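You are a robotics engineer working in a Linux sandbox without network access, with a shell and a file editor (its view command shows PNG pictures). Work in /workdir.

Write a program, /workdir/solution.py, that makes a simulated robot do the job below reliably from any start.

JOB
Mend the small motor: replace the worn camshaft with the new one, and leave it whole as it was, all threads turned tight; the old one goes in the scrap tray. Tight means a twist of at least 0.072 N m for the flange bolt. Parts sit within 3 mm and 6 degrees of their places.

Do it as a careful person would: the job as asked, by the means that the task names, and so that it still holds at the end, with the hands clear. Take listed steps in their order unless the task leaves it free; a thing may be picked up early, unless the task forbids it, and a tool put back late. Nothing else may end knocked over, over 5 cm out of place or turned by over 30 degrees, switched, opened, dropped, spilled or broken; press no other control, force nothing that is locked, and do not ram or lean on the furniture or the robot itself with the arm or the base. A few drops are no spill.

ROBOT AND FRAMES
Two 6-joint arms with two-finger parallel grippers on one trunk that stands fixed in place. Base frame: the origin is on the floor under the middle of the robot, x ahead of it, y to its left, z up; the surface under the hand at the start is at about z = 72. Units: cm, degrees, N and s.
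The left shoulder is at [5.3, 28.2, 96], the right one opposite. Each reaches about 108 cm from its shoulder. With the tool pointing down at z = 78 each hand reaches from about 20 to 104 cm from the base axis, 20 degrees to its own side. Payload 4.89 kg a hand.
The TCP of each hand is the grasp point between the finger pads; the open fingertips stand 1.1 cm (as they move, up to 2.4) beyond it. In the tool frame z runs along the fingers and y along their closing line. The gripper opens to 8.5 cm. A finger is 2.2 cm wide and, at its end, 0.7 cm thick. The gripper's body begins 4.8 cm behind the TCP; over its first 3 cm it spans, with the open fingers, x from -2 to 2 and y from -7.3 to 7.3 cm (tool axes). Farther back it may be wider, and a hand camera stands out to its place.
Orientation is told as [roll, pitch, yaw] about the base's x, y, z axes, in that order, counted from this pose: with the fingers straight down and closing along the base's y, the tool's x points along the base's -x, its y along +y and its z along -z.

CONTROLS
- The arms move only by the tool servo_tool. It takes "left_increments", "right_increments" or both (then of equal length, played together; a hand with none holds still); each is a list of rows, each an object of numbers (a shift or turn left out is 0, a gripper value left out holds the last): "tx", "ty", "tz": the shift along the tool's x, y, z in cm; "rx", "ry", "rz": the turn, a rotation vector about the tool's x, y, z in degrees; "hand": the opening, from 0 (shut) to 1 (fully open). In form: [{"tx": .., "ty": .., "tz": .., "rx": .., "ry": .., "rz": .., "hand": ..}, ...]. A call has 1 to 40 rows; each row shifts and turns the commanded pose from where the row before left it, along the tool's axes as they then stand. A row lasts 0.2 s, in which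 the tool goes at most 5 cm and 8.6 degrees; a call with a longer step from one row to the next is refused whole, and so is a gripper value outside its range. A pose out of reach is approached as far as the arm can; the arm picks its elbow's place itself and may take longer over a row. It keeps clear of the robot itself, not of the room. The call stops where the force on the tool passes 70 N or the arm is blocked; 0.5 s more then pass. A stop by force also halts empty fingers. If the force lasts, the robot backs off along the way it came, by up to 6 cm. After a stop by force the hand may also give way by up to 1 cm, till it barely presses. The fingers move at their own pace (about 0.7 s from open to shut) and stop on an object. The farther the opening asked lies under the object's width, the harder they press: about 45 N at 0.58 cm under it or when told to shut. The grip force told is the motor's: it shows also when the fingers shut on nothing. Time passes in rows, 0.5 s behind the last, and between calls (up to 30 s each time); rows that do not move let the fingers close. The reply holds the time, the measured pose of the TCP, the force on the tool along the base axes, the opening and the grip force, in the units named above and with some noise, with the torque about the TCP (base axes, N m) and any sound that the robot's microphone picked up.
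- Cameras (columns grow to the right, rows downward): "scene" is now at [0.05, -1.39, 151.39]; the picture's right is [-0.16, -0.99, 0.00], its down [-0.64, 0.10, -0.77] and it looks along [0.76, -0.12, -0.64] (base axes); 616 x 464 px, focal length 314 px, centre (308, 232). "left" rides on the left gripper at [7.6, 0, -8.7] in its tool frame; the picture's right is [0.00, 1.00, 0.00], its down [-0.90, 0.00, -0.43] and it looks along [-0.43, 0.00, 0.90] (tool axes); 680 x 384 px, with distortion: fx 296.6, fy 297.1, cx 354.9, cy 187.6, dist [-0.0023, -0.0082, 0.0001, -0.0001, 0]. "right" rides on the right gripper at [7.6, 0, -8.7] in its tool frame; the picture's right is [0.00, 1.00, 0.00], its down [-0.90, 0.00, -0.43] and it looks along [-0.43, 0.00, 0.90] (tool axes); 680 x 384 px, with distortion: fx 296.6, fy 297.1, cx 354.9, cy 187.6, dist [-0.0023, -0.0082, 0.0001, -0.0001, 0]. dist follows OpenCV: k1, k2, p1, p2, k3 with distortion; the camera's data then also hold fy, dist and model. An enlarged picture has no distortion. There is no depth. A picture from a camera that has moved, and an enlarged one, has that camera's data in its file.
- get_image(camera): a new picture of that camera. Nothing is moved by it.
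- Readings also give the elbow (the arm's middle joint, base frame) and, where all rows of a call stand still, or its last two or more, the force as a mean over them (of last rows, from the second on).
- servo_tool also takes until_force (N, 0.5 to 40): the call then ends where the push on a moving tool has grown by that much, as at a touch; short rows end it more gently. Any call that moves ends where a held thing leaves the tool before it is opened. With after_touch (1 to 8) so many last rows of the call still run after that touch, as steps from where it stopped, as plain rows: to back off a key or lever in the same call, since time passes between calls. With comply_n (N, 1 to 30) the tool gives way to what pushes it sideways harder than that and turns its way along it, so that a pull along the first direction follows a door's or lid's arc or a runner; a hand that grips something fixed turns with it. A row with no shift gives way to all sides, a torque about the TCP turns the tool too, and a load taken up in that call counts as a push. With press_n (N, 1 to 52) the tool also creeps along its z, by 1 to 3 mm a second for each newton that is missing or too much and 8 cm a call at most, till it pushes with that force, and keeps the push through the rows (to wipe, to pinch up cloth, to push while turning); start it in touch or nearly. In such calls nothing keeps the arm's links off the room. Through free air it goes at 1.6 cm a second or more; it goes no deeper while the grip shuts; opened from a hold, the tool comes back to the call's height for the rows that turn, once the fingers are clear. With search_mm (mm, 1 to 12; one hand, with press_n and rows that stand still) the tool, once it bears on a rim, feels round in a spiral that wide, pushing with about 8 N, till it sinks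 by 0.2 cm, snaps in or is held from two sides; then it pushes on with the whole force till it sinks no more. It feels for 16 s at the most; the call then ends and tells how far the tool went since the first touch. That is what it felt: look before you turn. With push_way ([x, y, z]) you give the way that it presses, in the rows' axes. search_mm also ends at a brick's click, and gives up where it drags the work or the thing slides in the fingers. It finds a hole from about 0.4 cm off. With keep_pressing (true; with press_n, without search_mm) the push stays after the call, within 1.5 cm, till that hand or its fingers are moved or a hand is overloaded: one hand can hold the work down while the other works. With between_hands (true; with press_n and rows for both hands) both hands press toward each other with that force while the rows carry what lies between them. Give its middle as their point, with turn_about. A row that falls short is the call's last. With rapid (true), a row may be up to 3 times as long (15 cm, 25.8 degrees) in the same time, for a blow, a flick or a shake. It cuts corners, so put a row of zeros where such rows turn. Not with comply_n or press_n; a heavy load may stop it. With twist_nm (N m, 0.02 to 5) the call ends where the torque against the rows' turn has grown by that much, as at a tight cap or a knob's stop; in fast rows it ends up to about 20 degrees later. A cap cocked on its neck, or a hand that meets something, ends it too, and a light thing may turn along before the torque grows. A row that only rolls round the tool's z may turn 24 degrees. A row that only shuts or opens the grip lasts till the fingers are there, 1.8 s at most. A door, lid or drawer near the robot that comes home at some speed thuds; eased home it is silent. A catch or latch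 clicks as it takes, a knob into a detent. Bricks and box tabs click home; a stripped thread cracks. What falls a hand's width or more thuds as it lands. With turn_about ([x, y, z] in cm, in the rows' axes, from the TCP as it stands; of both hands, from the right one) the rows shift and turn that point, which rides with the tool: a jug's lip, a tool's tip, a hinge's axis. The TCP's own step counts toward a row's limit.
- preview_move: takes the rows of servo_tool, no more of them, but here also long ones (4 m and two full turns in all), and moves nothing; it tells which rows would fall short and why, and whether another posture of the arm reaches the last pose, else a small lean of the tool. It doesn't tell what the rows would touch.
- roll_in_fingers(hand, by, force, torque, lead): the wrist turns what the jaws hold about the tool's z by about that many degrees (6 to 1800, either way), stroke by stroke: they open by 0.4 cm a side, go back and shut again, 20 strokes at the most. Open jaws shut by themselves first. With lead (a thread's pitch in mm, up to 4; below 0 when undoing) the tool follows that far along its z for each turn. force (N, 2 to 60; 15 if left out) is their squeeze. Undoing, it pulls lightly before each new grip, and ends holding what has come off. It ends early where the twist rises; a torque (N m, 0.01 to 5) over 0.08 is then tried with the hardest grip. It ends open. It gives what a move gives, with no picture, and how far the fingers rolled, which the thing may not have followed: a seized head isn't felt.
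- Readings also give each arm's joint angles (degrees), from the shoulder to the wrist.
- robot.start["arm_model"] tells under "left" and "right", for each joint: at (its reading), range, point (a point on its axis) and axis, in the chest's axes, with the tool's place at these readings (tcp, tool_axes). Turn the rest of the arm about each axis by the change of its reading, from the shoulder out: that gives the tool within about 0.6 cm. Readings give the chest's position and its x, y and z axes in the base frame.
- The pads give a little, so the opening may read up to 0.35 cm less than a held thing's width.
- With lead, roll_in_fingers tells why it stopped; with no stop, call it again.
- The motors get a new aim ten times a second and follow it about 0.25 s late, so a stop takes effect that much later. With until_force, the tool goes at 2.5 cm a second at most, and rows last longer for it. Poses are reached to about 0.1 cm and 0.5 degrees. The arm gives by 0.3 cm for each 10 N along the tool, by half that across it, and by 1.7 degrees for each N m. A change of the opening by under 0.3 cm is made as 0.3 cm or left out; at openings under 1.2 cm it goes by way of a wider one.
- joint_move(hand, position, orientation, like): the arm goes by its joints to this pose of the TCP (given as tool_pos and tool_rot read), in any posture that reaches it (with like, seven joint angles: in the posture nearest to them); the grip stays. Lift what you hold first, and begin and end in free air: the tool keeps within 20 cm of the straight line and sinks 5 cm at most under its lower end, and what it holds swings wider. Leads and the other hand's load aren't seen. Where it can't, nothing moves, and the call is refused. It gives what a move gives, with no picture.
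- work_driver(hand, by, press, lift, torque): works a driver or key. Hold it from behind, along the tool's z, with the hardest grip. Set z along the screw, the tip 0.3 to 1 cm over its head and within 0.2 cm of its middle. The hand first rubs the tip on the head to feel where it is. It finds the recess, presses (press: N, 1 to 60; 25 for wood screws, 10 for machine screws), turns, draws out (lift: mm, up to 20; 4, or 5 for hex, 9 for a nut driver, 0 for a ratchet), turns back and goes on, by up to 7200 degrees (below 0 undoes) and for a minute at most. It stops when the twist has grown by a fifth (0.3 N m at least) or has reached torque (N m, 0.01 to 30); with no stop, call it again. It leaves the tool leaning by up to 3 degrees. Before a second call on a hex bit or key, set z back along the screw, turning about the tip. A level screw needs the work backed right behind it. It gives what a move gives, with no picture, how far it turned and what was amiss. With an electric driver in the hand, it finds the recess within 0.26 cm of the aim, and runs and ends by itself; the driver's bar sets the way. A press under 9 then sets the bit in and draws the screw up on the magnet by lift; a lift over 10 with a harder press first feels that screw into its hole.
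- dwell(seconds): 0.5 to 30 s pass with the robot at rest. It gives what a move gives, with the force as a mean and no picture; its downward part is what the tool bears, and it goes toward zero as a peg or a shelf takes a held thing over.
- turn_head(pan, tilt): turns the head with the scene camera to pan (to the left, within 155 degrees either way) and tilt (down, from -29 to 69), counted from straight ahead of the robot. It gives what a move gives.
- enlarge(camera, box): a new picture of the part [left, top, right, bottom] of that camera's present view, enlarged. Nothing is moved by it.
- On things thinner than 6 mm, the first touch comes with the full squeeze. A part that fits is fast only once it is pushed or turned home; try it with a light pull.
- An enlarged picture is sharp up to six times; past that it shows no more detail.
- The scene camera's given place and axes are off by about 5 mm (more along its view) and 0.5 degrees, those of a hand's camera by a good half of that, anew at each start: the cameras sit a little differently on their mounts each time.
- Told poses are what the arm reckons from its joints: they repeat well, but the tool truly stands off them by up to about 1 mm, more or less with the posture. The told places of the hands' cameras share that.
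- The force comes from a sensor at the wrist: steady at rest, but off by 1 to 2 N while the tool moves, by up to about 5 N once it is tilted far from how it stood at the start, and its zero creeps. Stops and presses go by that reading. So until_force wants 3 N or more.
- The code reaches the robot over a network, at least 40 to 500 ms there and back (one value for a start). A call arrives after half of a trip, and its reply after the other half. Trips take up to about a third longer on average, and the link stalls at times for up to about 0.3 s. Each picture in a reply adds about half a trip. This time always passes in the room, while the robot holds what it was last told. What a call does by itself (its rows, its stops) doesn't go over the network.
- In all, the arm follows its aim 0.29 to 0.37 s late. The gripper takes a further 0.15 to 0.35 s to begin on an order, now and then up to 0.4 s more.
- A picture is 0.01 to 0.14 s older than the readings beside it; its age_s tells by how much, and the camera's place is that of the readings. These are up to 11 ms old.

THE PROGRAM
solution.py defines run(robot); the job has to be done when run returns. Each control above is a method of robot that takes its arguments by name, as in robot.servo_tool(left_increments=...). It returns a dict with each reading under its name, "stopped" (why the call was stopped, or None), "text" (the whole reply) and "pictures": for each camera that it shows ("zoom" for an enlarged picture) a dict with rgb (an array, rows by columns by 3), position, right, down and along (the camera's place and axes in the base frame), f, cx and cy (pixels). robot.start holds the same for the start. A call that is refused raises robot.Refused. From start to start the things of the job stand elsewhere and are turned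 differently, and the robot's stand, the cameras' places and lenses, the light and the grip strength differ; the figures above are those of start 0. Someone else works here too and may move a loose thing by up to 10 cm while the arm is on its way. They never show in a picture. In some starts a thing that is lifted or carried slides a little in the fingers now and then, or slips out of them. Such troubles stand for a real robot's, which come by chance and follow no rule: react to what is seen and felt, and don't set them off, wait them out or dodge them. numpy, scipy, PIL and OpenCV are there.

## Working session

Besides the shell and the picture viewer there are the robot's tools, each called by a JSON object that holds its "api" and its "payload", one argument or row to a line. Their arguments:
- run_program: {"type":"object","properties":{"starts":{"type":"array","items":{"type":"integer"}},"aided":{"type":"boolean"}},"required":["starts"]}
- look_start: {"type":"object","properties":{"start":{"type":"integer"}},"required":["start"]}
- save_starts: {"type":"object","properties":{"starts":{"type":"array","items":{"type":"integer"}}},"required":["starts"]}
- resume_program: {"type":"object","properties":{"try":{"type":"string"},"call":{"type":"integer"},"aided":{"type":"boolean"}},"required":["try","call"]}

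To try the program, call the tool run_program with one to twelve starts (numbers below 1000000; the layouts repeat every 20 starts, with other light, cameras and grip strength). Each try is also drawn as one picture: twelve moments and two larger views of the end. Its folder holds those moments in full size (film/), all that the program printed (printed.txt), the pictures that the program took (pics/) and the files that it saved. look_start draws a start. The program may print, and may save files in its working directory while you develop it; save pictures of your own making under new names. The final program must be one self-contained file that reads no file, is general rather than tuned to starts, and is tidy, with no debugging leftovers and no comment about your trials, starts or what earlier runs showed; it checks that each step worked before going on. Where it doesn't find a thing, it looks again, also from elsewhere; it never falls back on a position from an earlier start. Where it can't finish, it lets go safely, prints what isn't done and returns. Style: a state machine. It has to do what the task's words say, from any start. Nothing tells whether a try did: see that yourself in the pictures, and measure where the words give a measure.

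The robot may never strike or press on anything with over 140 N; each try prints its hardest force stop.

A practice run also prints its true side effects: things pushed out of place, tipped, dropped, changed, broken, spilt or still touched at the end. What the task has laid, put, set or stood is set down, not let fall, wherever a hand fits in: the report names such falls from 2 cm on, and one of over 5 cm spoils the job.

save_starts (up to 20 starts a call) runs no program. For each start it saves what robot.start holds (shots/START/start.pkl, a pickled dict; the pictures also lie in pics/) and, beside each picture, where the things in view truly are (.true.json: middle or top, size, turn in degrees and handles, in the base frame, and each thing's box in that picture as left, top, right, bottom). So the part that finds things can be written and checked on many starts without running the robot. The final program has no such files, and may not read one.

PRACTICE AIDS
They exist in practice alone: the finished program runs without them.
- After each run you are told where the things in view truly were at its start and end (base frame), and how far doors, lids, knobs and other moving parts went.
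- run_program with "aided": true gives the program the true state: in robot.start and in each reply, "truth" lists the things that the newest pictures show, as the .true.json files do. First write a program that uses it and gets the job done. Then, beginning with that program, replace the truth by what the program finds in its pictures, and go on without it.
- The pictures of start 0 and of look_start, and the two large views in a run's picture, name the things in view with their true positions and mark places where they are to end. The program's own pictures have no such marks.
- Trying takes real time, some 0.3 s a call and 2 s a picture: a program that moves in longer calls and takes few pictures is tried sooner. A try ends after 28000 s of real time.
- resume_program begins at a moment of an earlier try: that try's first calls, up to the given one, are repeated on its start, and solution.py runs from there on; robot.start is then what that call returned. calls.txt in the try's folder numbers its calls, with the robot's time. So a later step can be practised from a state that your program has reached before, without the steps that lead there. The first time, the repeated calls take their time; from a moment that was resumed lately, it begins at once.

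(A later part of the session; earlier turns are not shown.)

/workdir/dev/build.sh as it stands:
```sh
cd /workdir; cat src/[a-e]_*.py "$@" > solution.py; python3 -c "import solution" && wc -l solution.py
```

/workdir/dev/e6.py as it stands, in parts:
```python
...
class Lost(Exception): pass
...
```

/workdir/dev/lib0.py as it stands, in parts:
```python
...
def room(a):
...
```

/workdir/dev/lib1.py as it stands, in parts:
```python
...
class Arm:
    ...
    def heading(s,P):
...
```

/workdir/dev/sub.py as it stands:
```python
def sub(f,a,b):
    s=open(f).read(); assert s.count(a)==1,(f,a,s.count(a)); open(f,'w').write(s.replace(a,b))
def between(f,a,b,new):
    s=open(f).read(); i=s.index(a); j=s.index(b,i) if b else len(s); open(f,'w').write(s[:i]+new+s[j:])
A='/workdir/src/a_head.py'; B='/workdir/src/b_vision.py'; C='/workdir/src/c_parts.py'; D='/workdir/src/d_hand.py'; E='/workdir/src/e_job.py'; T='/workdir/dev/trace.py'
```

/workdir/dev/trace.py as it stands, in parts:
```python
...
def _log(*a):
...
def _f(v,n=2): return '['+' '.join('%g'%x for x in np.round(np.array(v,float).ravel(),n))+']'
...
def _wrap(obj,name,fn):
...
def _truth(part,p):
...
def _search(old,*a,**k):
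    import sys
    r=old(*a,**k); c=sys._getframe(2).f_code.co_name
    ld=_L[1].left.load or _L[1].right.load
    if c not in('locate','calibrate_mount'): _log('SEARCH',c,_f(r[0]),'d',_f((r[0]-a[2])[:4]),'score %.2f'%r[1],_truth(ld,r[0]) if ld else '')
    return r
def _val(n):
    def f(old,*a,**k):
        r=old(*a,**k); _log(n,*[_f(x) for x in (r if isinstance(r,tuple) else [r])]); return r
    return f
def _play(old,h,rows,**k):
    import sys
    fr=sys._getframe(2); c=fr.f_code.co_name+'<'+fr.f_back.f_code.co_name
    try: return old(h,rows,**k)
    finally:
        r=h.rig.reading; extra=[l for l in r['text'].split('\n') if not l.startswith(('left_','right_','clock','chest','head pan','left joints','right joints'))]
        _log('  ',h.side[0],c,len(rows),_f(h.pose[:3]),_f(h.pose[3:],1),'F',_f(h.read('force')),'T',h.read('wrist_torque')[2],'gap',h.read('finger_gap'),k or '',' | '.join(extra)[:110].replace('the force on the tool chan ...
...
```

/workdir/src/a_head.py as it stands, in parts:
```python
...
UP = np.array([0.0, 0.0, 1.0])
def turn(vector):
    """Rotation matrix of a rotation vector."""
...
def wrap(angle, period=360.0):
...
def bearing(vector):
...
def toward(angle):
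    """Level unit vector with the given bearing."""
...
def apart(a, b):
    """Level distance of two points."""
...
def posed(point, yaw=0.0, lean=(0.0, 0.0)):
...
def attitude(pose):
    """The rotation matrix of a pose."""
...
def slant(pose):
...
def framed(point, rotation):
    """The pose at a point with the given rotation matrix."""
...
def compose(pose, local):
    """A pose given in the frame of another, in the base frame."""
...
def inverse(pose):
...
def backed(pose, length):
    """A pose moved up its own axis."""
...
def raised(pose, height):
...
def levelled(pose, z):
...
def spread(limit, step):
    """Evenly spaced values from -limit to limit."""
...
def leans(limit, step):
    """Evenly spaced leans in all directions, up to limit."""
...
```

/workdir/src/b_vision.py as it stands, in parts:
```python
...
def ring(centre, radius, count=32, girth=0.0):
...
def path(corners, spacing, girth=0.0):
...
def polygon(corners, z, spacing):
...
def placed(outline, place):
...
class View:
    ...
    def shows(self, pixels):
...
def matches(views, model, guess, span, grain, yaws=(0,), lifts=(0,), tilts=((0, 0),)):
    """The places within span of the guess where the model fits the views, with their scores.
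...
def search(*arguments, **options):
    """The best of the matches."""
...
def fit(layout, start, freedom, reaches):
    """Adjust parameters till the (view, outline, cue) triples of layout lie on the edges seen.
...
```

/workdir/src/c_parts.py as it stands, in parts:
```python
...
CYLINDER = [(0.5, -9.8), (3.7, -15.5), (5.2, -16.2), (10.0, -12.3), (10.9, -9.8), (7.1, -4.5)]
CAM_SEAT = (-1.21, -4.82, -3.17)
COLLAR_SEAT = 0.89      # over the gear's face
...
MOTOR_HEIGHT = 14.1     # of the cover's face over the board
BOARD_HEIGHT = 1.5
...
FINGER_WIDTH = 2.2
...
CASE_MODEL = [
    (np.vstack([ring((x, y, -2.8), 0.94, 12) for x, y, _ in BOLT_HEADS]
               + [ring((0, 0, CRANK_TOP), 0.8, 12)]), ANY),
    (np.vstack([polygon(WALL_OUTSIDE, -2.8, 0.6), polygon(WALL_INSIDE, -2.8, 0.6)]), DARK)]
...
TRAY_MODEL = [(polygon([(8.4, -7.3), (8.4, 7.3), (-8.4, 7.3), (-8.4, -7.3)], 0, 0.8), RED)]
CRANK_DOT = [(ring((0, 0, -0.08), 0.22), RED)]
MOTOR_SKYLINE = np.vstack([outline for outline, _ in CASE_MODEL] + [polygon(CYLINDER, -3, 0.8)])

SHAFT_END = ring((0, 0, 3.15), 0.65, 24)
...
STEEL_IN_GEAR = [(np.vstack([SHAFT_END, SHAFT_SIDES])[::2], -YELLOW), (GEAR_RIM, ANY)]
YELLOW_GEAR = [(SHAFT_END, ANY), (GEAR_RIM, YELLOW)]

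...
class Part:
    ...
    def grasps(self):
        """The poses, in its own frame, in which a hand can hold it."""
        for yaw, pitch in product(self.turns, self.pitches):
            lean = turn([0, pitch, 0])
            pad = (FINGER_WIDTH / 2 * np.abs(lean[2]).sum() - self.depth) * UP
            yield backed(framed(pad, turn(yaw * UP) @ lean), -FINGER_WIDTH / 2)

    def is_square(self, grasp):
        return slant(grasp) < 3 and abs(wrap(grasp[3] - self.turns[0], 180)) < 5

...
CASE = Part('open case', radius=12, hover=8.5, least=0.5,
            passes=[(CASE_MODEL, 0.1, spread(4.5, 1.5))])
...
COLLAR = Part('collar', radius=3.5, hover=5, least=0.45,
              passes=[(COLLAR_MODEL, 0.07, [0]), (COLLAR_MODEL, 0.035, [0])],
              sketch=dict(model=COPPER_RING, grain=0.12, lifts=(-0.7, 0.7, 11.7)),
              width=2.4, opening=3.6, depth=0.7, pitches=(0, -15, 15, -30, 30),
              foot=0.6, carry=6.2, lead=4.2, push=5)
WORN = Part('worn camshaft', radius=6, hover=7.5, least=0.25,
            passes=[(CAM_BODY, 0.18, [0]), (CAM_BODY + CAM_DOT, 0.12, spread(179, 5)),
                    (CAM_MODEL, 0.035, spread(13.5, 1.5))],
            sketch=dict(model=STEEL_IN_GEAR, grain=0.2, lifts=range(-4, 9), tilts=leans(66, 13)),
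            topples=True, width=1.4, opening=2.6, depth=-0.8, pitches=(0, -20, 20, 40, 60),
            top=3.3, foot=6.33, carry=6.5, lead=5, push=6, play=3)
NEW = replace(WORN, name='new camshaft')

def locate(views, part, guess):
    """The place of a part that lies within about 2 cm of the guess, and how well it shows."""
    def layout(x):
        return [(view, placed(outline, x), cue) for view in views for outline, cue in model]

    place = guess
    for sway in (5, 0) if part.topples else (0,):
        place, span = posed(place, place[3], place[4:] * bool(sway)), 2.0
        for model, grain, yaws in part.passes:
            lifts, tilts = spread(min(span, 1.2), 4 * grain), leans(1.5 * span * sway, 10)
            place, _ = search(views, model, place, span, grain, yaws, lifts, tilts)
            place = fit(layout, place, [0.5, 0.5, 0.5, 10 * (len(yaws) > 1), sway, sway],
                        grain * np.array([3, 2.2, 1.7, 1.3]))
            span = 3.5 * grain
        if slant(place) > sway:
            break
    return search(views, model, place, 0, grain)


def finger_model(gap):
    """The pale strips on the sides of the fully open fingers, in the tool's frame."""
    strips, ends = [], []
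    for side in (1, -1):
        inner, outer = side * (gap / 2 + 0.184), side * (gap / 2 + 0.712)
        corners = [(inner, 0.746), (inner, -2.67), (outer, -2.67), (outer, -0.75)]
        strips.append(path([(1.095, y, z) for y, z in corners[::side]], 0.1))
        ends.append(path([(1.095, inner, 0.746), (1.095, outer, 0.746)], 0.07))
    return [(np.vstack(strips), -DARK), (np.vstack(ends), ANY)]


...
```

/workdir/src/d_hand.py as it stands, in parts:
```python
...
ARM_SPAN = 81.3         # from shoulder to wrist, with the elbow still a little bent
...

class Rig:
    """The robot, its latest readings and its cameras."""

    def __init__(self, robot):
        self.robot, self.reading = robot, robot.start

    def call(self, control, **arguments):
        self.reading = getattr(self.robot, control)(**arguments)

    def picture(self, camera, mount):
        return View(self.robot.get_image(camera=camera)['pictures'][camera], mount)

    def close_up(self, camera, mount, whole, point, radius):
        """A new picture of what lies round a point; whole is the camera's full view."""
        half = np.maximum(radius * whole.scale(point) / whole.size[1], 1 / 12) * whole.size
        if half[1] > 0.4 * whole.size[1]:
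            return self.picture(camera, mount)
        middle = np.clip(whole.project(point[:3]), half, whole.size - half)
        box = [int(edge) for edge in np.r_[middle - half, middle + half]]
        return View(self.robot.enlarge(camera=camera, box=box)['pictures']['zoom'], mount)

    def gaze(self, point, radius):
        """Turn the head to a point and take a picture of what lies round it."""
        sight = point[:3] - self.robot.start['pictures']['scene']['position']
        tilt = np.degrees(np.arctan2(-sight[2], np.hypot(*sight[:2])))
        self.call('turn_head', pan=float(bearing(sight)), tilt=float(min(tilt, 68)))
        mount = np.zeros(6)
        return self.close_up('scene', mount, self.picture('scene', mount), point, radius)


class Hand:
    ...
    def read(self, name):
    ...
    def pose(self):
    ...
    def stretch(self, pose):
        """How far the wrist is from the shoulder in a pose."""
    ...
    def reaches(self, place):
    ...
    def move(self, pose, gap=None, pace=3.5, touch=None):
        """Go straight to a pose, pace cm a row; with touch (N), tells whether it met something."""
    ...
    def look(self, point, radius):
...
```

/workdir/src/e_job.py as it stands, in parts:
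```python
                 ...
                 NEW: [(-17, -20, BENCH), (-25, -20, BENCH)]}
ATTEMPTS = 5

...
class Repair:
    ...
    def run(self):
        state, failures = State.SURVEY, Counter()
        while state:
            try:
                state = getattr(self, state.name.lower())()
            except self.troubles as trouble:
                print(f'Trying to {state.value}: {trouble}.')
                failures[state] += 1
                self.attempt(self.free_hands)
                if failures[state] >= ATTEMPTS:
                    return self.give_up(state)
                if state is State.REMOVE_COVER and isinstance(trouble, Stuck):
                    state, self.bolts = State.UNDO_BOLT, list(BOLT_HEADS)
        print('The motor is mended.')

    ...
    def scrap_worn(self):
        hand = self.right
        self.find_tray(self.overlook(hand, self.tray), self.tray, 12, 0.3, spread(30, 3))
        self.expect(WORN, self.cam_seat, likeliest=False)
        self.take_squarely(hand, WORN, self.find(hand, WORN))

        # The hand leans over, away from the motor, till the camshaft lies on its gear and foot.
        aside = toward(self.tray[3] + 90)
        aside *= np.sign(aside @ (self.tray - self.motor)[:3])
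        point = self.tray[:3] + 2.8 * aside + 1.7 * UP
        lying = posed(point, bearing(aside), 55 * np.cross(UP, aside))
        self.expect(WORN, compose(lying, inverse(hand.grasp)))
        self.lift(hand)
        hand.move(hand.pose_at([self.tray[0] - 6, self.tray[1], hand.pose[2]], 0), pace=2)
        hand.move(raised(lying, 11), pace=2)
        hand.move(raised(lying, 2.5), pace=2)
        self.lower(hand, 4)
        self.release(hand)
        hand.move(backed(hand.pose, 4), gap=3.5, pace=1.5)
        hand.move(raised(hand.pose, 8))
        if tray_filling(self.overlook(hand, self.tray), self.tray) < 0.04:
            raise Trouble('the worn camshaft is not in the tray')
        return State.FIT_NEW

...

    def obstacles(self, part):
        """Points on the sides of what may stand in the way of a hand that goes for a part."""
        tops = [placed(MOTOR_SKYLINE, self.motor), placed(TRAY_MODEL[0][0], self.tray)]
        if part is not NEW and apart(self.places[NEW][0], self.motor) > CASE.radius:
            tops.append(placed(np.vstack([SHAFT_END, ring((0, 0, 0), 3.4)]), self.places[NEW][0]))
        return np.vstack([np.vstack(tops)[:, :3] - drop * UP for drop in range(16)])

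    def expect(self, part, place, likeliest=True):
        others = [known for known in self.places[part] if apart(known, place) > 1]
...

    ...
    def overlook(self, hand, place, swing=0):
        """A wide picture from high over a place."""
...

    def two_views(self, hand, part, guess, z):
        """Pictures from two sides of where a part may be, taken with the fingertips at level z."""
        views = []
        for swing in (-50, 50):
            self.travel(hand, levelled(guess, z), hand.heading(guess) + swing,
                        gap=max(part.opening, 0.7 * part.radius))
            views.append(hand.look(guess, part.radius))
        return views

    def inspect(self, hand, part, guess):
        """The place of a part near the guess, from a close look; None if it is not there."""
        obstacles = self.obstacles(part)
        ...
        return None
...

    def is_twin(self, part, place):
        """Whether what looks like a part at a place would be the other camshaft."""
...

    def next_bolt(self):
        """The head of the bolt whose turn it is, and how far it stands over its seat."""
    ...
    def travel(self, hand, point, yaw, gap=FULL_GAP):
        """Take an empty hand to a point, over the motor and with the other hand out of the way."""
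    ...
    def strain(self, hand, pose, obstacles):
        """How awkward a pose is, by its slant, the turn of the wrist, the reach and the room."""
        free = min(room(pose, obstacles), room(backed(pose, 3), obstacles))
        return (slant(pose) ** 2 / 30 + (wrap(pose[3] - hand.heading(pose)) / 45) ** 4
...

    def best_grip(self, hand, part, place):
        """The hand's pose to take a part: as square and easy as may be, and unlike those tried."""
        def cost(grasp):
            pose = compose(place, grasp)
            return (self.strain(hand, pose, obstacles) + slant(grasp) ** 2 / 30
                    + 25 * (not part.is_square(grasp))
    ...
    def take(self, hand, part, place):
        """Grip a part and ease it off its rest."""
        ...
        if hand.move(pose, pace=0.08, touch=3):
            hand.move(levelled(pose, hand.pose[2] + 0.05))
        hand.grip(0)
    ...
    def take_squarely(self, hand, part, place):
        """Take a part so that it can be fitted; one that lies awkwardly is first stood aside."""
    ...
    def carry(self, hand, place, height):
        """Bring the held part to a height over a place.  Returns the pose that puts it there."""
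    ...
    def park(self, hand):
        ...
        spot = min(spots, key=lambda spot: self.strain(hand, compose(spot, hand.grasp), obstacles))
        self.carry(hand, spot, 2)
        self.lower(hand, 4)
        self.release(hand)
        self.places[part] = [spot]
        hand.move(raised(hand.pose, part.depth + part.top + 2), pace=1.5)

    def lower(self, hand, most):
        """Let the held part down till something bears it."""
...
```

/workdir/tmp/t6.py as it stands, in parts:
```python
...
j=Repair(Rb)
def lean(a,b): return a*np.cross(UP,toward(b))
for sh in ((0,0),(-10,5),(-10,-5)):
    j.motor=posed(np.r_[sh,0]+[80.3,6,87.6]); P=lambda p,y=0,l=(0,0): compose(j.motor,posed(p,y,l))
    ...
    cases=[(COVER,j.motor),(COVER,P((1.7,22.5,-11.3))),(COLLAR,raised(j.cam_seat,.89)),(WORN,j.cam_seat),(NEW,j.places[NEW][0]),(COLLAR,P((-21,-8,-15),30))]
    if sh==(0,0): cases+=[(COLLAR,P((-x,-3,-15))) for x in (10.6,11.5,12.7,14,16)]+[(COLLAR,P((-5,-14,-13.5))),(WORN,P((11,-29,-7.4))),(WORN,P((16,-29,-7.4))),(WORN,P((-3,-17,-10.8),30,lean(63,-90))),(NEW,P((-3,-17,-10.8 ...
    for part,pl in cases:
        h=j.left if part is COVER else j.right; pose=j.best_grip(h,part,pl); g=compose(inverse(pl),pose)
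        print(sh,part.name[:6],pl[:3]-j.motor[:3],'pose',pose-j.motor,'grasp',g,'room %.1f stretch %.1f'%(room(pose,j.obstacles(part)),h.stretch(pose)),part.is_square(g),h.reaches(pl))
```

```bash
cd /workdir && python3 - <<'E'
exec(open('/workdir/dev/sub.py').read())
# ---- parts
sub(C,"CAM_SEAT = (","DOWELS = [(7.8, 1.8), (-7.5, -6.2)]\nCAM_SEAT = (")
sub(C,"""MOTOR_SKYLINE = np.vstack([outline for outline, _ in CASE_MODEL] + [polygon(CYLINDER, -3, 0.8)])
""","""BOARD_EDGE = path([(-9.3, -39, -MOTOR_HEIGHT), (-9.3, 33, -MOTOR_HEIGHT)], 0.8)
MOTOR_SKYLINE = np.vstack([BOARD_EDGE, polygon(CYLINDER, -3, 0.8),
                           *(ring((*dowel, -2.5), 1, 8) for dowel in DOWELS),
                           *(outline for outline, _ in CASE_MODEL)])
""")
between(C,"        for yaw, pitch in product(","    def is_square(",'''        bite = min(FINGER_WIDTH / 2, self.top + self.depth - 0.15)
        for yaw, pitch in product(self.turns, self.pitches):
            rotation = turn(yaw * UP) @ turn([0, pitch, 0])
            contact = [np.sign(pitch) * (FINGER_WIDTH / 2 - bite), 0, bite]     # on the pads
            height = bite * np.abs(rotation[2]).sum() - self.depth
            yield framed(height * UP - rotation @ contact, rotation)

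''')
sub(C,"least=0.25","least=0.3")
between(C,"def locate(","def finger_model",'''def refine(views, part, place, sway):
    """A rough place of a part made exact, and its score; sway is how far its lean may be off."""
    def layout(x):
        return [(view, placed(outline, x), cue) for view in views for outline, cue in model]

    span = 2.0
    for model, grain, yaws in part.passes:
        lifts, tilts = spread(min(span, 1.2), 4 * grain), leans(1.5 * span * sway, 10)
        place, _ = search(views, model, place, span, grain, yaws, lifts, tilts)
        place = fit(layout, place, [0.5, 0.5, 0.5, 10 * (len(yaws) > 1), sway, sway],
                    grain * np.array([3, 2.2, 1.7, 1.3]))
        span = 3.5 * grain
    return search(views, model, place, 0, grain)


def locate(views, part, guess):
    """The place of a part that lies within about 2 cm of the guess, and how well it shows."""
    if part.topples:
        guess, score = refine(views, part, guess, 5)
        if slant(guess) > 5:
            return guess, score
    return refine(views, part, posed(guess, guess[3]), 0)


''')
# ---- hand
sub(D,'''class Rig:''','''class Lost(Trouble):
    """A part is nowhere within reach."""


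class Rig:''')
# ---- job
sub(E,"ATTEMPTS = 5","ATTEMPTS = 8")
sub(E,"if failures[state] >= ATTEMPTS:","if failures[state] >= ATTEMPTS or isinstance(trouble, Lost):")
between(E,"        self.take_squarely(hand, WORN","        self.expect(WORN, compose(",'''        self.take(hand, WORN, self.find(hand, WORN))

        # The camshaft is tipped away from the motor till it lies on its gear and foot.
        aside = toward(self.tray[3] + 90)
        aside *= np.sign(aside @ (self.tray - self.motor)[:3])
        pitch = -np.degrees(np.arcsin(attitude(hand.grasp)[2, 0]))
        lying = posed(self.tray[:3] + 2.8 * aside + 1.7 * UP, bearing(aside) + 180 * (pitch > 5),
                      (55 - abs(pitch)) * np.cross(UP, aside))
''')
between(E,"    def obstacles(","    def expect(",'''    def spares(self, part):
        """The new camshaft's place, as long as it stands by while another part is wanted."""
        place = self.places[NEW][0]
        return [place] if part is not NEW and apart(place, self.motor) > CASE.radius else []

    def obstacles(self, part):
        """Points on the sides of what may stand in the way of a hand that goes for a part."""
        tops = [placed(MOTOR_SKYLINE, self.motor), placed(TRAY_MODEL[0][0], self.tray)]
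        tops += [placed(CAM_SKYLINE, spare) for spare in self.spares(part)]
        return np.vstack([np.vstack(tops)[:, :3] - drop * UP for drop in range(16)])

''')
sub(C,"YELLOW_GEAR = ","CAM_SKYLINE = np.vstack([SHAFT_END, ring((0, 0, 0), 3.4)])\nYELLOW_GEAR = ")
between(E,"    def two_views(","    def inspect(",'''    def two_views(self, hand, part, guess, z):
        """Two pictures of the top of a part's likely place, with the fingertips at level z."""
        yaw = bearing(-attitude(guess)[:, 2]) if slant(guess) > 20 else hand.heading(guess)
        views = []
        for swing in (-50, 50):
            self.travel(hand, levelled(guess, z), yaw + swing, max(part.opening, 0.7 * part.radius))
            views.append(hand.look(guess, part.radius))
        return views

''')
between(E,"    def is_twin(","    def next_bolt(",'''    def is_decoy(self, part, place):
        """Whether what looks like a part at a place would be a camshaft that is not wanted."""
        return (any(apart(place, spare) < 3 for spare in self.spares(part))
                or part is NEW and apart(place, self.tray) < 8)

    def candidates(self, hand, part, views, centre, span):
        """The places round a centre where the views show most of a part's likeness."""
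        floor = self.board - BOARD_HEIGHT / 2
        centre = posed(levelled(centre, floor + part.foot), self.motor[3])
        for place, _ in matches(views, guess=centre, span=span, **part.sketch):
            if hand.reaches(place) and not self.is_decoy(part, place):
                yield place

    def sightings(self, hand, part):
        """Whatever proves to be a part, seen from safely high up, outward from its last place."""
        last = levelled(self.falls.get(part, self.places[part][0]), self.board)
        shifts = sorted(product(spread(18, 18), repeat=2), key=np.linalg.norm)
        centres = filter(hand.reaches, (last + posed([x, y, 0]) for x, y in shifts))
        checked = []
        for centre, swing in product(centres, (0, 120, -120)):
            overview = self.overlook(hand, centre, swing)
            for spot in islice(self.candidates(hand, part, [overview], centre, 14), 3):
                if all(apart(spot, other) > 1.5 or slant(spot - other) > 30 for other in checked):
                    checked.append(spot)
                    views = self.two_views(hand, part, spot, self.clearance + 5)
                    guess = next(self.candidates(hand, part, views, spot, 3.5), spot)
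                    place, score = locate(views, part, guess)
                    if score > 0.9 * part.least:
                        yield place

    def find(self, hand, part):
        known = [place for place in self.places[part]
                 if apart(place, self.falls.get(part, place)) < 8]
        for guess in chain(known, self.sightings(hand, part)):
            place = self.inspect(hand, part, guess)
            if place is not None and not self.is_decoy(part, place):
                self.falls.pop(part, None)
                self.expect(part, place)
                return place
        raise Lost(f'the {part.name} is not to be found')

''')
between(E,"        free = min(room(","    def best_grip(",'''        way = (pose, backed(pose, 3.5))
        return (slant(pose) ** 2 / 30 + (wrap(pose[3] - hand.heading(pose)) / 80) ** 4
                + 100 * max(0, *(hand.stretch(step) - ARM_SPAN for step in way))
                + 150 * max(0, *(0.8 - room(step, obstacles) for step in way)))

''')
sub(E,"slant(grasp) ** 2 / 30","slant(grasp) ** 2 / 60")
sub(E,"hand.move(levelled(pose, hand.pose[2] + 0.05))","hand.move(levelled(pose, hand.pose[2] + 0.02))")
sub(E,"""        self.carry(hand, spot, 2)
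        self.lower(hand, 4)
""","""        self.carry(hand, spot, 2)
        if part is NEW:
            self.plumb(hand, raised(spot, 2))
        self.lower(hand, 4)
""")
sub(E,"""    def lower(self""","""    def plumb(self, hand, place):
        \"\"\"Bring the held part upright by sight; it may have swung between the fingers.\"\"\"
        part = hand.load
        for _ in range(3):
            seen, score = refine([hand.look(place, part.radius)], part, place, 5)
            if score < 0.75 * part.least or slant(seen) < 2:
                return
            hand.grasp = compose(inverse(posed(seen, place[3], seen[4:])), hand.pose)
            hand.move(compose(place, hand.grasp), pace=1)

    def lower(self""")
sub(T,"if c not in('locate','calibrate_mount')","if c not in('refine','calibrate_mount')")
sub(T,"def _val(n):","""def _refine(old,views,part,g,sway):
    import sys
    p,s=old(views,part,g,sway)
    if sys._getframe(2).f_code.co_name!='locate': _log('REFINE',_f(p),'score %.2f'%s,_truth(part,p))
    return p,s
def _best(old,j,h,part,place):
    p=old(j,h,part,place); g=compose(inverse(place),p); _log('GRIP',_f(p,1),'pitch %.0f room %.1f stretch %.1f'%(-np.degrees(np.arcsin(attitude(g)[2,0])),room(p,j.obstacles(part)),h.stretch(p))); return p
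_wrap(globals(),'refine',_refine); _wrap(Repair,'best_grip',_best)
def _val(n):""")
sub(T,"fr=sys._getframe(2); c=","fr=sys._getframe(2)\n    while fr.f_code.co_name in('_inject','new'): fr=fr.f_back\n    c=")
E
sh dev/build.sh; awk 'length>100{print FILENAME": "FNR}' src/*.py
python3 - <<'E'
exec(open('/workdir/dev/sub.py').read())
sub('tmp/t6.py',"(NEW,P((-17,-20,-12.2),63,lean(63,0)))]","(NEW,P((-17,-20,-12.2),63,lean(63,0))),(NEW,P((-17,-20,-12.2),63,lean(63,180))),(WORN,P((1.2,-5.4,-3.4),95,(-17.9,20.1))),(COLLAR,P((-10.5,-23.7,-15))),(COLLAR,P((-10.8,-6,-15))),(COLLAR,P((-13.1,-2.9,-15))),(NEW,P((-2.2,-12.8,-10.7),22,(-57.7,23.4)))]")
sub('tmp/t6.py',"((0,0),(-10,5),(-10,-5))","((0,0),(-10,5))")
sub('tmp/t6.py',"'grasp',g,","'pitch %.0f'%-np.degrees(np.arcsin(attitude(g)[2,0])),")
E
python3 tmp/t6.py
```

```text
1260 solution.py
(0, 0) cover [0. 0. 0.] pose [ 0.   0.   0.1 12.   0.   0. ] pitch -0 room -0.9 stretch 73.8 True True
(0, 0) cover [  1.7  22.5 -11.3] pose [  1.7  22.5 -11.2  12.    0.    0. ] pitch -0 room 6.3 stretch 66.4 True True
(0, 0) collar [-1.2 -4.8 -2.3] pose [-1.2 -4.8 -3.  75.9  0.   0. ] pitch -0 room 1.5 stretch 75.4 True True
(0, 0) worn c [-1.2 -4.8 -3.2] pose [-1.2 -4.8 -2.4 75.9  0.   0. ] pitch -0 room 1.5 stretch 75.5 True True
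(0, 0) new ca [ -4.8 -23.5  -7.4] pose [ -4.8 -23.5  -6.6   0.    0.    0. ] pitch -0 room 4.5 stretch 63.5 True True
(0, 0) collar [-21.  -8. -15.] pose [-21.   -8.  -15.7  30.    0.    0. ] pitch -0 room 4.8 stretch 55.4 True True
(0, 0) collar [-10.6  -3.  -15. ] pose [ -9.8  -3.  -15.2   0.    0.  -30. ] pitch -30 room -0.1 stretch 58.1 False True
(0, 0) collar [-11.5  -3.  -15. ] pose [-10.7  -3.  -15.2   0.    0.  -30. ] pitch -30 room 0.7 stretch 57.4 False True
(0, 0) collar [-12.7  -3.  -15. ] pose [-12.   -3.  -15.4   0.    0.  -15. ] pitch -15 room 1.2 stretch 60.4 False True
(0, 0) collar [-14.  -3. -15.] pose [-13.4  -2.7 -15.4  30.    7.5 -13. ] pitch -15 room 1.3 stretch 58.1 False True
(0, 0) collar [-16.  -3. -15.] pose [-16.   -3.  -15.7   0.    0.    0. ] pitch -0 room 2.2 stretch 62.5 True True
(0, 0) collar [ -5.  -14.  -13.5] pose [ -4.7 -13.4 -13.9  60.   13.   -7.5] pitch -15 room 0.9 stretch 61.1 False True
(0, 0) worn c [ 11.  -29.   -7.4] pose [ 11.  -29.   -6.6   0.    0.    0. ] pitch -0 room 4.5 stretch 77.2 True True
(0, 0) worn c [ 16.  -29.   -7.4] pose [ 16.4 -29.   -6.2   0.    0.  -20. ] pitch -20 room 4.5 stretch 73.6 False True
(0, 0) worn c [ -3.  -17.  -10.8] pose [ -3.5 -18.9 -10.7  75.4   6.2  25.7] pitch 60 room 0.3 stretch 76.8 False True
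(0, 0) new ca [ -3.  -17.  -10.8] pose [ -3.  -18.7 -10.7  90.   23.    0. ] pitch 40 room 2.3 stretch 62.8 False True
(0, 0) worn c [ -4.  -13.3 -10.8] pose [ -5.5 -14.  -10.7  26.4   1.8 -24.2] pitch 40 room 0.7 stretch 56.2 False True
(0, 0) worn c [ -0.3 -22.   -9.8] pose [ -1.2 -23.3  -9.4  57.    5.3 -12.9] pitch 40 room -1.0 stretch 60.0 False True
(0, 0) new ca [-1.3 -5.7 -4.1] pose [  -0.5   -4.5   -3.2 -119.4   10.9    1.7] pitch 40 room 1.5 stretch 74.2 False True
(0, 0) new ca [-17.  -20.  -12.2] pose [ -15.3  -20.   -12.1 -178.1    2.    23. ] pitch 40 room 3.8 stretch 64.5 False True
(0, 0) new ca [-17.  -20.  -12.2] pose [-18.7 -20.  -12.1   1.9  -2.  -23. ] pitch 40 room 6.4 stretch 42.7 False True
(0, 0) worn c [ 1.2 -5.4 -3.4] pose [   2.    -4.4   -2.4 -118.7   18.     2. ] pitch 40 room 0.3 stretch 75.2 False True
(0, 0) collar [-10.5 -23.7 -15. ] pose [-10.5 -23.7 -15.7   0.    0.    0. ] pitch -0 room -0.3 stretch 57.0 True True
(0, 0) collar [-10.8  -6.  -15. ] pose [-10.   -6.  -15.2   0.    0.  -30. ] pitch -30 room 0.1 stretch 56.0 False True
(0, 0) collar [-13.1  -2.9 -15. ] pose [-12.5  -2.6 -15.4  30.    7.5 -13. ] pitch -15 room 0.9 stretch 58.9 False True
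(0, 0) new ca [ -2.2 -12.8 -10.7] pose [  -1.4  -11.3  -10.6 -122.3  -25.3   -1. ] pitch 40 room -1.9 stretch 76.4 False True
(-10, 5) cover [0. 0. 0.] pose [ 0.   0.   0.1 12.   0.   0. ] pitch -0 room -0.9 stretch 62.9 True True
(-10, 5) cover [  1.7  22.5 -11.3] pose [  1.7  22.5 -11.2  12.    0.    0. ] pitch -0 room 6.3 stretch 55.6 True True
(-10, 5) collar [-1.2 -4.8 -2.3] pose [-1.2 -4.8 -3.  75.9  0.   0. ] pitch -0 room 1.5 stretch 69.9 True True
(-10, 5) worn c [-1.2 -4.8 -3.2] pose [-1.2 -4.8 -2.4 75.9  0.   0. ] pitch -0 room 1.5 stretch 70.1 True True
(-10, 5) new ca [ -4.8 -23.5  -7.4] pose [ -4.8 -23.5  -6.6   0.    0.    0. ] pitch -0 room 4.5 stretch 56.3 True True
(-10, 5) collar [-21.  -8. -15.] pose [-21.   -8.  -15.7  30.    0.    0. ] pitch -0 room 4.8 stretch 51.1 True True
```

```bash
cd /workdir; ls; ls dev src runs 2>/dev/null; wc -l src/*.py solution.py; cat dev/build.sh; cat dev/hook_all.py; cat dev/inject.py
```

```text
dev
pics
runs
shots
solution.py
src
start0
tmp
dev:
build.sh
cam.py
dv.py
e1.py
e2.py
e3.py
e4.py
e5.py
e6.py
e7.py
h1.py
hook_all.py
inject.py
lib0.py
lib1.py
mont.py
rec.py
rec.sh
sift.py
stat.py
sub.py
trace.py
v012

runs:
002_start0
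003_start0
004_start0
005_start0
005_start1
005_start2
005_start3
006_start0
006_start1
006_start2
007_start0
007_start1
007_start11
007_start2
007_start3
008_start0
008_start1
008_start10
008_start14
008_start15
008_start19
008_start4
008_start5
008_start6
008_start7
008_start8
008_start9
009_start0
009_start1
009_start2
009_start3
009_start4
009_start5
009_start6
009_start7
009_start8
010_start0
010_start1
010_start15
010_start19
010_start2
010_start3
011_start3
012_start10
012_start11
012_start14
012_start19
012_start2
012_start3
012_start4
012_start5
012_start6
012_start7
012_start8
012_start9
013_start20
013_start21
013_start22
013_start23
013_start24
013_start25
013_start26
013_start27
013_start28
013_start29
013_start35
013_start39
014_start9
015_start40
015_start41
015_start42
015_start43
015_start44
015_start45
015_start46
015_start47
015_start52
015_start53
015_start55
015_start59

src:
a_head.py
b_vision.py
c_parts.py
d_hand.py
e_job.py
   105 src/a_head.py
   202 src/b_vision.py
   191 src/c_parts.py
   258 src/d_hand.py
   504 src/e_job.py
  1260 solution.py
  2520 total
cd /workdir; cat src/[a-e]_*.py "$@" > solution.py; python3 -c "import solution" && wc -l solution.py
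def _hook(job):
    rnd=np.random.default_rng(int(job.left.pose[0]*1000)); U=rnd.uniform
    plan={'scrap_worn':(WORN,U(12,34)),'fit_new':(NEW,U(12,32)),'fit_cover':(COVER,rnd.choice([U(22,28),U(35,42)]))}
    if U()<.5: plan['remove_collar']=(COLLAR,U(14,24))
    else: plan['fit_collar']=(COLLAR,U(24,36))
    if U()<.35: plan['remove_cover']=(COVER,U(4,9))
    def arm(n):
        def f(old,s):
            _DROP.clear()
            if n in plan: p,d=plan.pop(n); _DROP[p]=d; _log('ARM',n,round(d,1))
            return old(s)
        return f
    for n in list(plan): _wrap(Repair,n,arm(n))
ATTEMPTS=4


# ======== dev: injected drops
_DROP={}
def _inject(old,h,rows,**k):
    if h.load in _DROP and 'press_n' not in k:
        rows=[dict(r) for r in rows]
        for i,r in enumerate(rows):
            _DROP[h.load]-=np.linalg.norm([r.get(a,0) for a in('tx','ty','tz')])
            if _DROP[h.load]<0:
                del _DROP[h.load]; r['hand']=min(1,(h.load.width+2)/8.5); rows=rows[:i+2]+STILL; _log('INJECT'); break
    return old(h,rows,**k)
_wrap(Hand,'play',_inject)
```

```bash
cd /workdir; cat src/a_head.py src/b_vision.py
```

```text
"""Swap the worn camshaft of the small motor for the new one.

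The left hand undoes the four bolts, which stay standing in the cover, and lifts the cover aside.
The right hand takes off the thrust collar, lays the worn camshaft in the scrap tray, fits the new
one dot to dot and puts the collar back.  The left hand closes the cover and tightens the bolts.

Lengths are in cm and angles in degrees.  A pose is [x, y, z, yaw, lean about x, lean about y] in
the base frame.  That of a hand is taken at its fingertips; that of a part is called its place.
"""
from collections import Counter, defaultdict
from dataclasses import dataclass, replace
from enum import Enum
from itertools import chain, islice, product

import cv2
import numpy as np
from scipy.spatial.transform import Rotation

UP = np.array([0.0, 0.0, 1.0])


def turn(vector):
    """Rotation matrix of a rotation vector."""
    return Rotation.from_rotvec(vector, degrees=True).as_matrix()


def unit(vector):
    return vector / np.maximum(np.linalg.norm(vector, axis=-1, keepdims=True), 1e-9)


def wrap(angle, period=360.0):
    return (angle + period / 2) % period - period / 2


def bearing(vector):
    return np.degrees(np.arctan2(vector[1], vector[0]))


def toward(angle):
    """Level unit vector with the given bearing."""
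    return turn(angle * UP)[:, 0]


def apart(a, b):
    """Level distance of two points."""
    return np.hypot(a[0] - b[0], a[1] - b[1])


def posed(point, yaw=0.0, lean=(0.0, 0.0)):
    return np.r_[point[:3], yaw, lean[:2]].astype(float)


def attitude(pose):
    """The rotation matrix of a pose."""
    return turn([*pose[4:], 0]) @ turn(pose[3] * UP)


def slant(pose):
    return np.hypot(*pose[4:])


def framed(point, rotation):
    """The pose at a point with the given rotation matrix."""
    lean = unit(np.cross(UP, rotation[:, 2])) * np.degrees(np.arccos(min(rotation[2, 2], 1)))
    return posed(point, bearing(turn(-lean) @ rotation[:, 0]), lean)


def at(pose, point):
    """A point given in the frame of a pose, in the base frame."""
    return pose[:3] + attitude(pose) @ point[:3]


def compose(pose, local):
    """A pose given in the frame of another, in the base frame."""
    return framed(at(pose, local), attitude(pose) @ attitude(local))


def inverse(pose):
    return framed(-pose[:3] @ attitude(pose), attitude(pose).T)


def backed(pose, length):
    """A pose moved up its own axis."""
    return np.r_[at(pose, length * UP), pose[3:]]


def raised(pose, height):
    return levelled(pose, pose[2] + height)


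def levelled(pose, z):
    return np.r_[pose[:2], z, pose[3:]]


def spread(limit, step):
    """Evenly spaced values from -limit to limit."""
    return step * np.arange(-int(limit / step), int(limit / step) + 1)


def leans(limit, step):
    """Evenly spaced leans in all directions, up to limit."""
    ticks = spread(limit, step)
    return [(x, y) for x in ticks for y in ticks if np.hypot(x, y) <= limit]


# ------------------------------------------------------------------ outlines
# An outline is an array of rows [point, tangent, girth]; it runs anticlockwise round what it
# bounds.  With a girth it is the core of a rounded edge, which shows that much farther out.

def ring(centre, radius, count=32, girth=0.0):
    angles = np.linspace(0, 2 * np.pi, count, endpoint=False)
    outward = np.c_[np.cos(angles), np.sin(angles), np.zeros(count)]
    return np.c_[np.asarray(centre) + radius * outward, np.cross(UP, outward), [girth] * count]


def path(corners, spacing, girth=0.0):
    rows = []
    for a, b in zip(np.array(corners[:-1], float), np.array(corners[1:], float)):
        count = max(1, int(np.linalg.norm(b - a) / spacing))
        rows += [np.r_[point, unit(b - a), girth] for point in np.linspace(a, b, count + 2)[1:-1]]
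    return np.array(rows)


def polygon(corners, z, spacing):
    return path([(x, y, z) for x, y in [*corners, corners[0]]], spacing)


def moved(outline, rotation, shift=0.0):
    return np.c_[outline[:, :3] @ rotation.T + shift, outline[:, 3:6] @ rotation.T, outline[:, 6]]


def placed(outline, place):
    return moved(outline, attitude(place), place[:3])


def fanned(outline, angles):
    return np.vstack([moved(outline, turn(angle * UP)) for angle in angles])


# ------------------------------------------------------------------ vision
# A cue weighs the log colour channels so that the inside of an outline is the brighter side;
# ANY takes edges of any kind.  A model is a list of (outline, cue).

DARK = np.array([[-1, -1, -1]]) / 3
YELLOW = np.array([[0.5, 0.5, -1]])
RED = np.array([[1.0, -1, 0]])
ANY = np.vstack([DARK, YELLOW, RED])


class View:
    """A picture, as seen by a pinhole camera at a known place."""

    def __init__(self, picture, mount):
        self.focal = np.array([picture['f'], picture.get('fy') or picture['f']], float)
        self.centre = np.array([picture['cx'], picture['cy']]) - 0.5
        rgb = np.ascontiguousarray(picture['rgb'], np.float32)
        self.size = np.array(rgb.shape[1::-1])
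        if picture.get('dist') is not None:
            lens = np.r_[np.c_[np.diag(self.focal), self.centre], [UP]]
            maps = cv2.initUndistortRectifyMap(lens, np.array(picture['dist'], float), None, lens,
                                               rgb.shape[1::-1], cv2.CV_32FC1)
            rgb = cv2.remap(rgb, *maps, cv2.INTER_LINEAR, borderMode=cv2.BORDER_REPLICATE)
        self.log = np.log(rgb + 25)
        self.told_eye = np.array(picture['position'], float)
        self.told_axes = np.array([picture[key] for key in ('right', 'down', 'along')], float)
        self.remount(mount)

    def remount(self, mount):
        """Correct the told camera place by a shift and a turn in the camera's own axes."""
        self.eye = self.told_eye + mount[:3] @ self.told_axes
        self.axes = turn(mount[3:]) @ self.told_axes
        return self

    def project(self, points):
        local = (points - self.eye) @ self.axes.T
        return local[..., :2] / np.maximum(local[..., 2:], 0.1) * self.focal + self.centre

    def contour(self, outline):
        """The points of an outline as it shows from here, and those a little farther along it."""
        core, tangents, girths = np.split(outline, [3, 6], axis=1)
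        points = core + girths * unit(np.cross(core - self.eye, tangents))
        return np.array([points, points + 0.01 * tangents])

    def onto(self, points, z):
        """Where the sight lines through the points cross the level z."""
        rays = points - self.eye
        return self.eye + rays * (z - self.eye[2]) / rays[..., 2:]

    def shows(self, pixels):
        return np.all((pixels > 2) & (pixels < self.size - 3), axis=-1)

    def scale(self, point):
        """Pixels per cm at a point."""
        return self.focal[0] / np.linalg.norm(point[:3] - self.eye)

    def sample(self, pixels, blur):
        pixels = np.clip(pixels, -10, 5000).astype(np.float32)
        return cv2.remap(cv2.GaussianBlur(self.log, (0, 0), blur), pixels, None, cv2.INTER_LINEAR,
                         borderMode=cv2.BORDER_REPLICATE)

    def plan(self, centre, cells, grain):
        """A level square seen from above (x along the rows), and which cells are in the picture."""
        ticks = np.arange(-cells, cells + 1) * grain
        grid = np.stack([*np.meshgrid(ticks, ticks), np.zeros((len(ticks),) * 2)], -1)
        pixels = self.project(grid + centre[:3])
        return self.sample(pixels, max(0.5, 0.5 * grain * self.scale(centre))), self.shows(pixels)

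    def scores(self, model, places, cells, grain):
        """How well edges run along the model, for each place and each cell round their point."""
        centre = places[0][:3]

        def flatten(outline):
            points, ahead = self.onto(self.contour(outline), centre[2])
            along = unit(ahead - points)
            return np.rint((points - centre) / grain).astype(int), 1j * along[:, 0] - along[:, 1]

        def planes(field):
            return np.dstack([field.real, field.imag]).astype(np.float32)

        flats = [[flatten(placed(outline, place)) for place in places] for outline, _ in model]
        rim = max(np.abs(spots).max() for turns in flats for spots, _ in turns)
        image, seen = self.plan(centre, cells + rim, grain)
        image = cv2.GaussianBlur(image, (0, 0), 0.8)
        slopes = np.gradient(image, axis=1) + 1j * np.gradient(image, axis=0)
        total = np.zeros((len(places), 2 * cells + 1, 2 * cells + 1))
        for (_, cue), turns in zip(model, flats):
            slope, power = slopes @ cue.T, min(len(cue), 2)
            strength = np.sqrt((np.abs(slope) ** 2).sum(-1) + 0.02 ** 2)
            field = planes((slope ** power).sum(-1) / strength ** power * seen)
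            for layer, (spots, inward) in zip(total, turns):
                stamp = np.zeros((2 * rim + 1,) * 2, complex)
                np.add.at(stamp, (spots[:, 1] + rim, spots[:, 0] + rim), inward ** power)
                layer += cv2.matchTemplate(field, planes(stamp), cv2.TM_CCORR)
        return total / sum(len(outline) for outline, _ in model)

    def snap(self, outline, cue, reach):
        """The edges within reach of an outline: which rows have one, its pixel and its normal."""
        pixels, ahead = self.project(self.contour(outline))
        along = unit(ahead - pixels)
        inward = np.c_[along[:, 1], -along[:, 0]]
        count = max(4, int(2 * reach * self.scale(outline.mean(0))))
        steps = np.arange(-count - 2, count + 3) / 2
        profile = self.sample(pixels[:, None] + steps[:, None] * inward[:, None], 1.0) @ cue.T
        slope = profile[:, 2:] - profile[:, :-2]
        slope = slope[..., 0] if len(cue) == 1 else np.linalg.norm(slope, axis=-1)
        before, here, after, steps = slope[:, :-2], slope[:, 1:-1], slope[:, 2:], steps[2:-2]
        peaks = np.where((here >= before) & (here > after) & (here > 0.008), here, 0)
        pick = np.arange(len(pixels)), np.argmax(peaks * np.exp(-(2.5 * steps / count) ** 2), 1)
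        bend = np.minimum(before[pick] - 2 * here[pick] + after[pick], -1e-6)
        offset = steps[pick[1]] + 0.25 * (before[pick] - after[pick]) / bend
        found = (peaks[pick] > 0) & self.shows(pixels)
        return found, (pixels + offset[:, None] * inward)[found], inward[found]


def matches(views, model, guess, span, grain, yaws=(0,), lifts=(0,), tilts=((0, 0),)):
    """The places within span of the guess where the model fits the views, with their scores.

    The best comes first.  yaws, lifts and tilts are tried in addition to the guess's own.
    """
    cells = int(span / grain)
    xs, ys = np.meshgrid(*(middle + grain * np.arange(-cells, cells + 1) for middle in guess[:2]))
    best, winners = np.full(xs.shape, -1.0), np.zeros((*xs.shape, 6))
    for lift in lifts:
        places = guess + [[0, 0, lift, yaw, *tilt] for yaw, tilt in product(yaws, tilts)]
        total = np.mean([view.scores(model, places, cells, grain) for view in views], axis=0)
        better = total.max(0) > best
        best[better], winners[better] = total.max(0)[better], places[total.argmax(0)][better]
    while best.max() > -1:
        cell = np.unravel_index(best.argmax(), best.shape)
        place = np.r_[xs[cell], ys[cell], winners[cell][2:]]
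        yield place, best[cell]
        best[apart((xs, ys), place) < 12 * grain] = -1


def search(*arguments, **options):
    """The best of the matches."""
    return next(matches(*arguments, **options))


def fit(layout, start, freedom, reaches):
    """Adjust parameters till the (view, outline, cue) triples of layout lie on the edges seen.

    freedom tells how far each parameter is expected to stray from start.
    """
    start, freedom = np.asarray(start, float), np.asarray(freedom, float)
    change, identity = np.zeros(len(start)), np.eye(len(start))

    def misses(x, edges):
        return np.concatenate([
            ((view.project(view.contour(outline)[0, found]) - pixels) * normals).sum(1)
            / view.scale(outline.mean(0))
            for (view, outline, _), (found, pixels, normals)
            in zip(layout(start + x * freedom), edges)])

    for reach in reaches:
        edges = [view.snap(outline, cue, reach)
                 for view, outline, cue in layout(start + change * freedom)]
        miss, step = misses(change, edges), np.zeros(len(start))
        slopes = np.column_stack([1000 * (misses(change + nudge / 1000, edges) - miss)
                                  for nudge in identity])
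        for tolerance in reach * np.array([1, 0.7, 0.5, 0.35, 0.35]):
            weighted = slopes.T * 100 / (1 + ((miss + slopes @ step) / tolerance) ** 2) ** 2
            step = -np.linalg.solve(weighted @ slopes + identity, weighted @ miss + change)
        change = change + step
    return start + change * freedom
```

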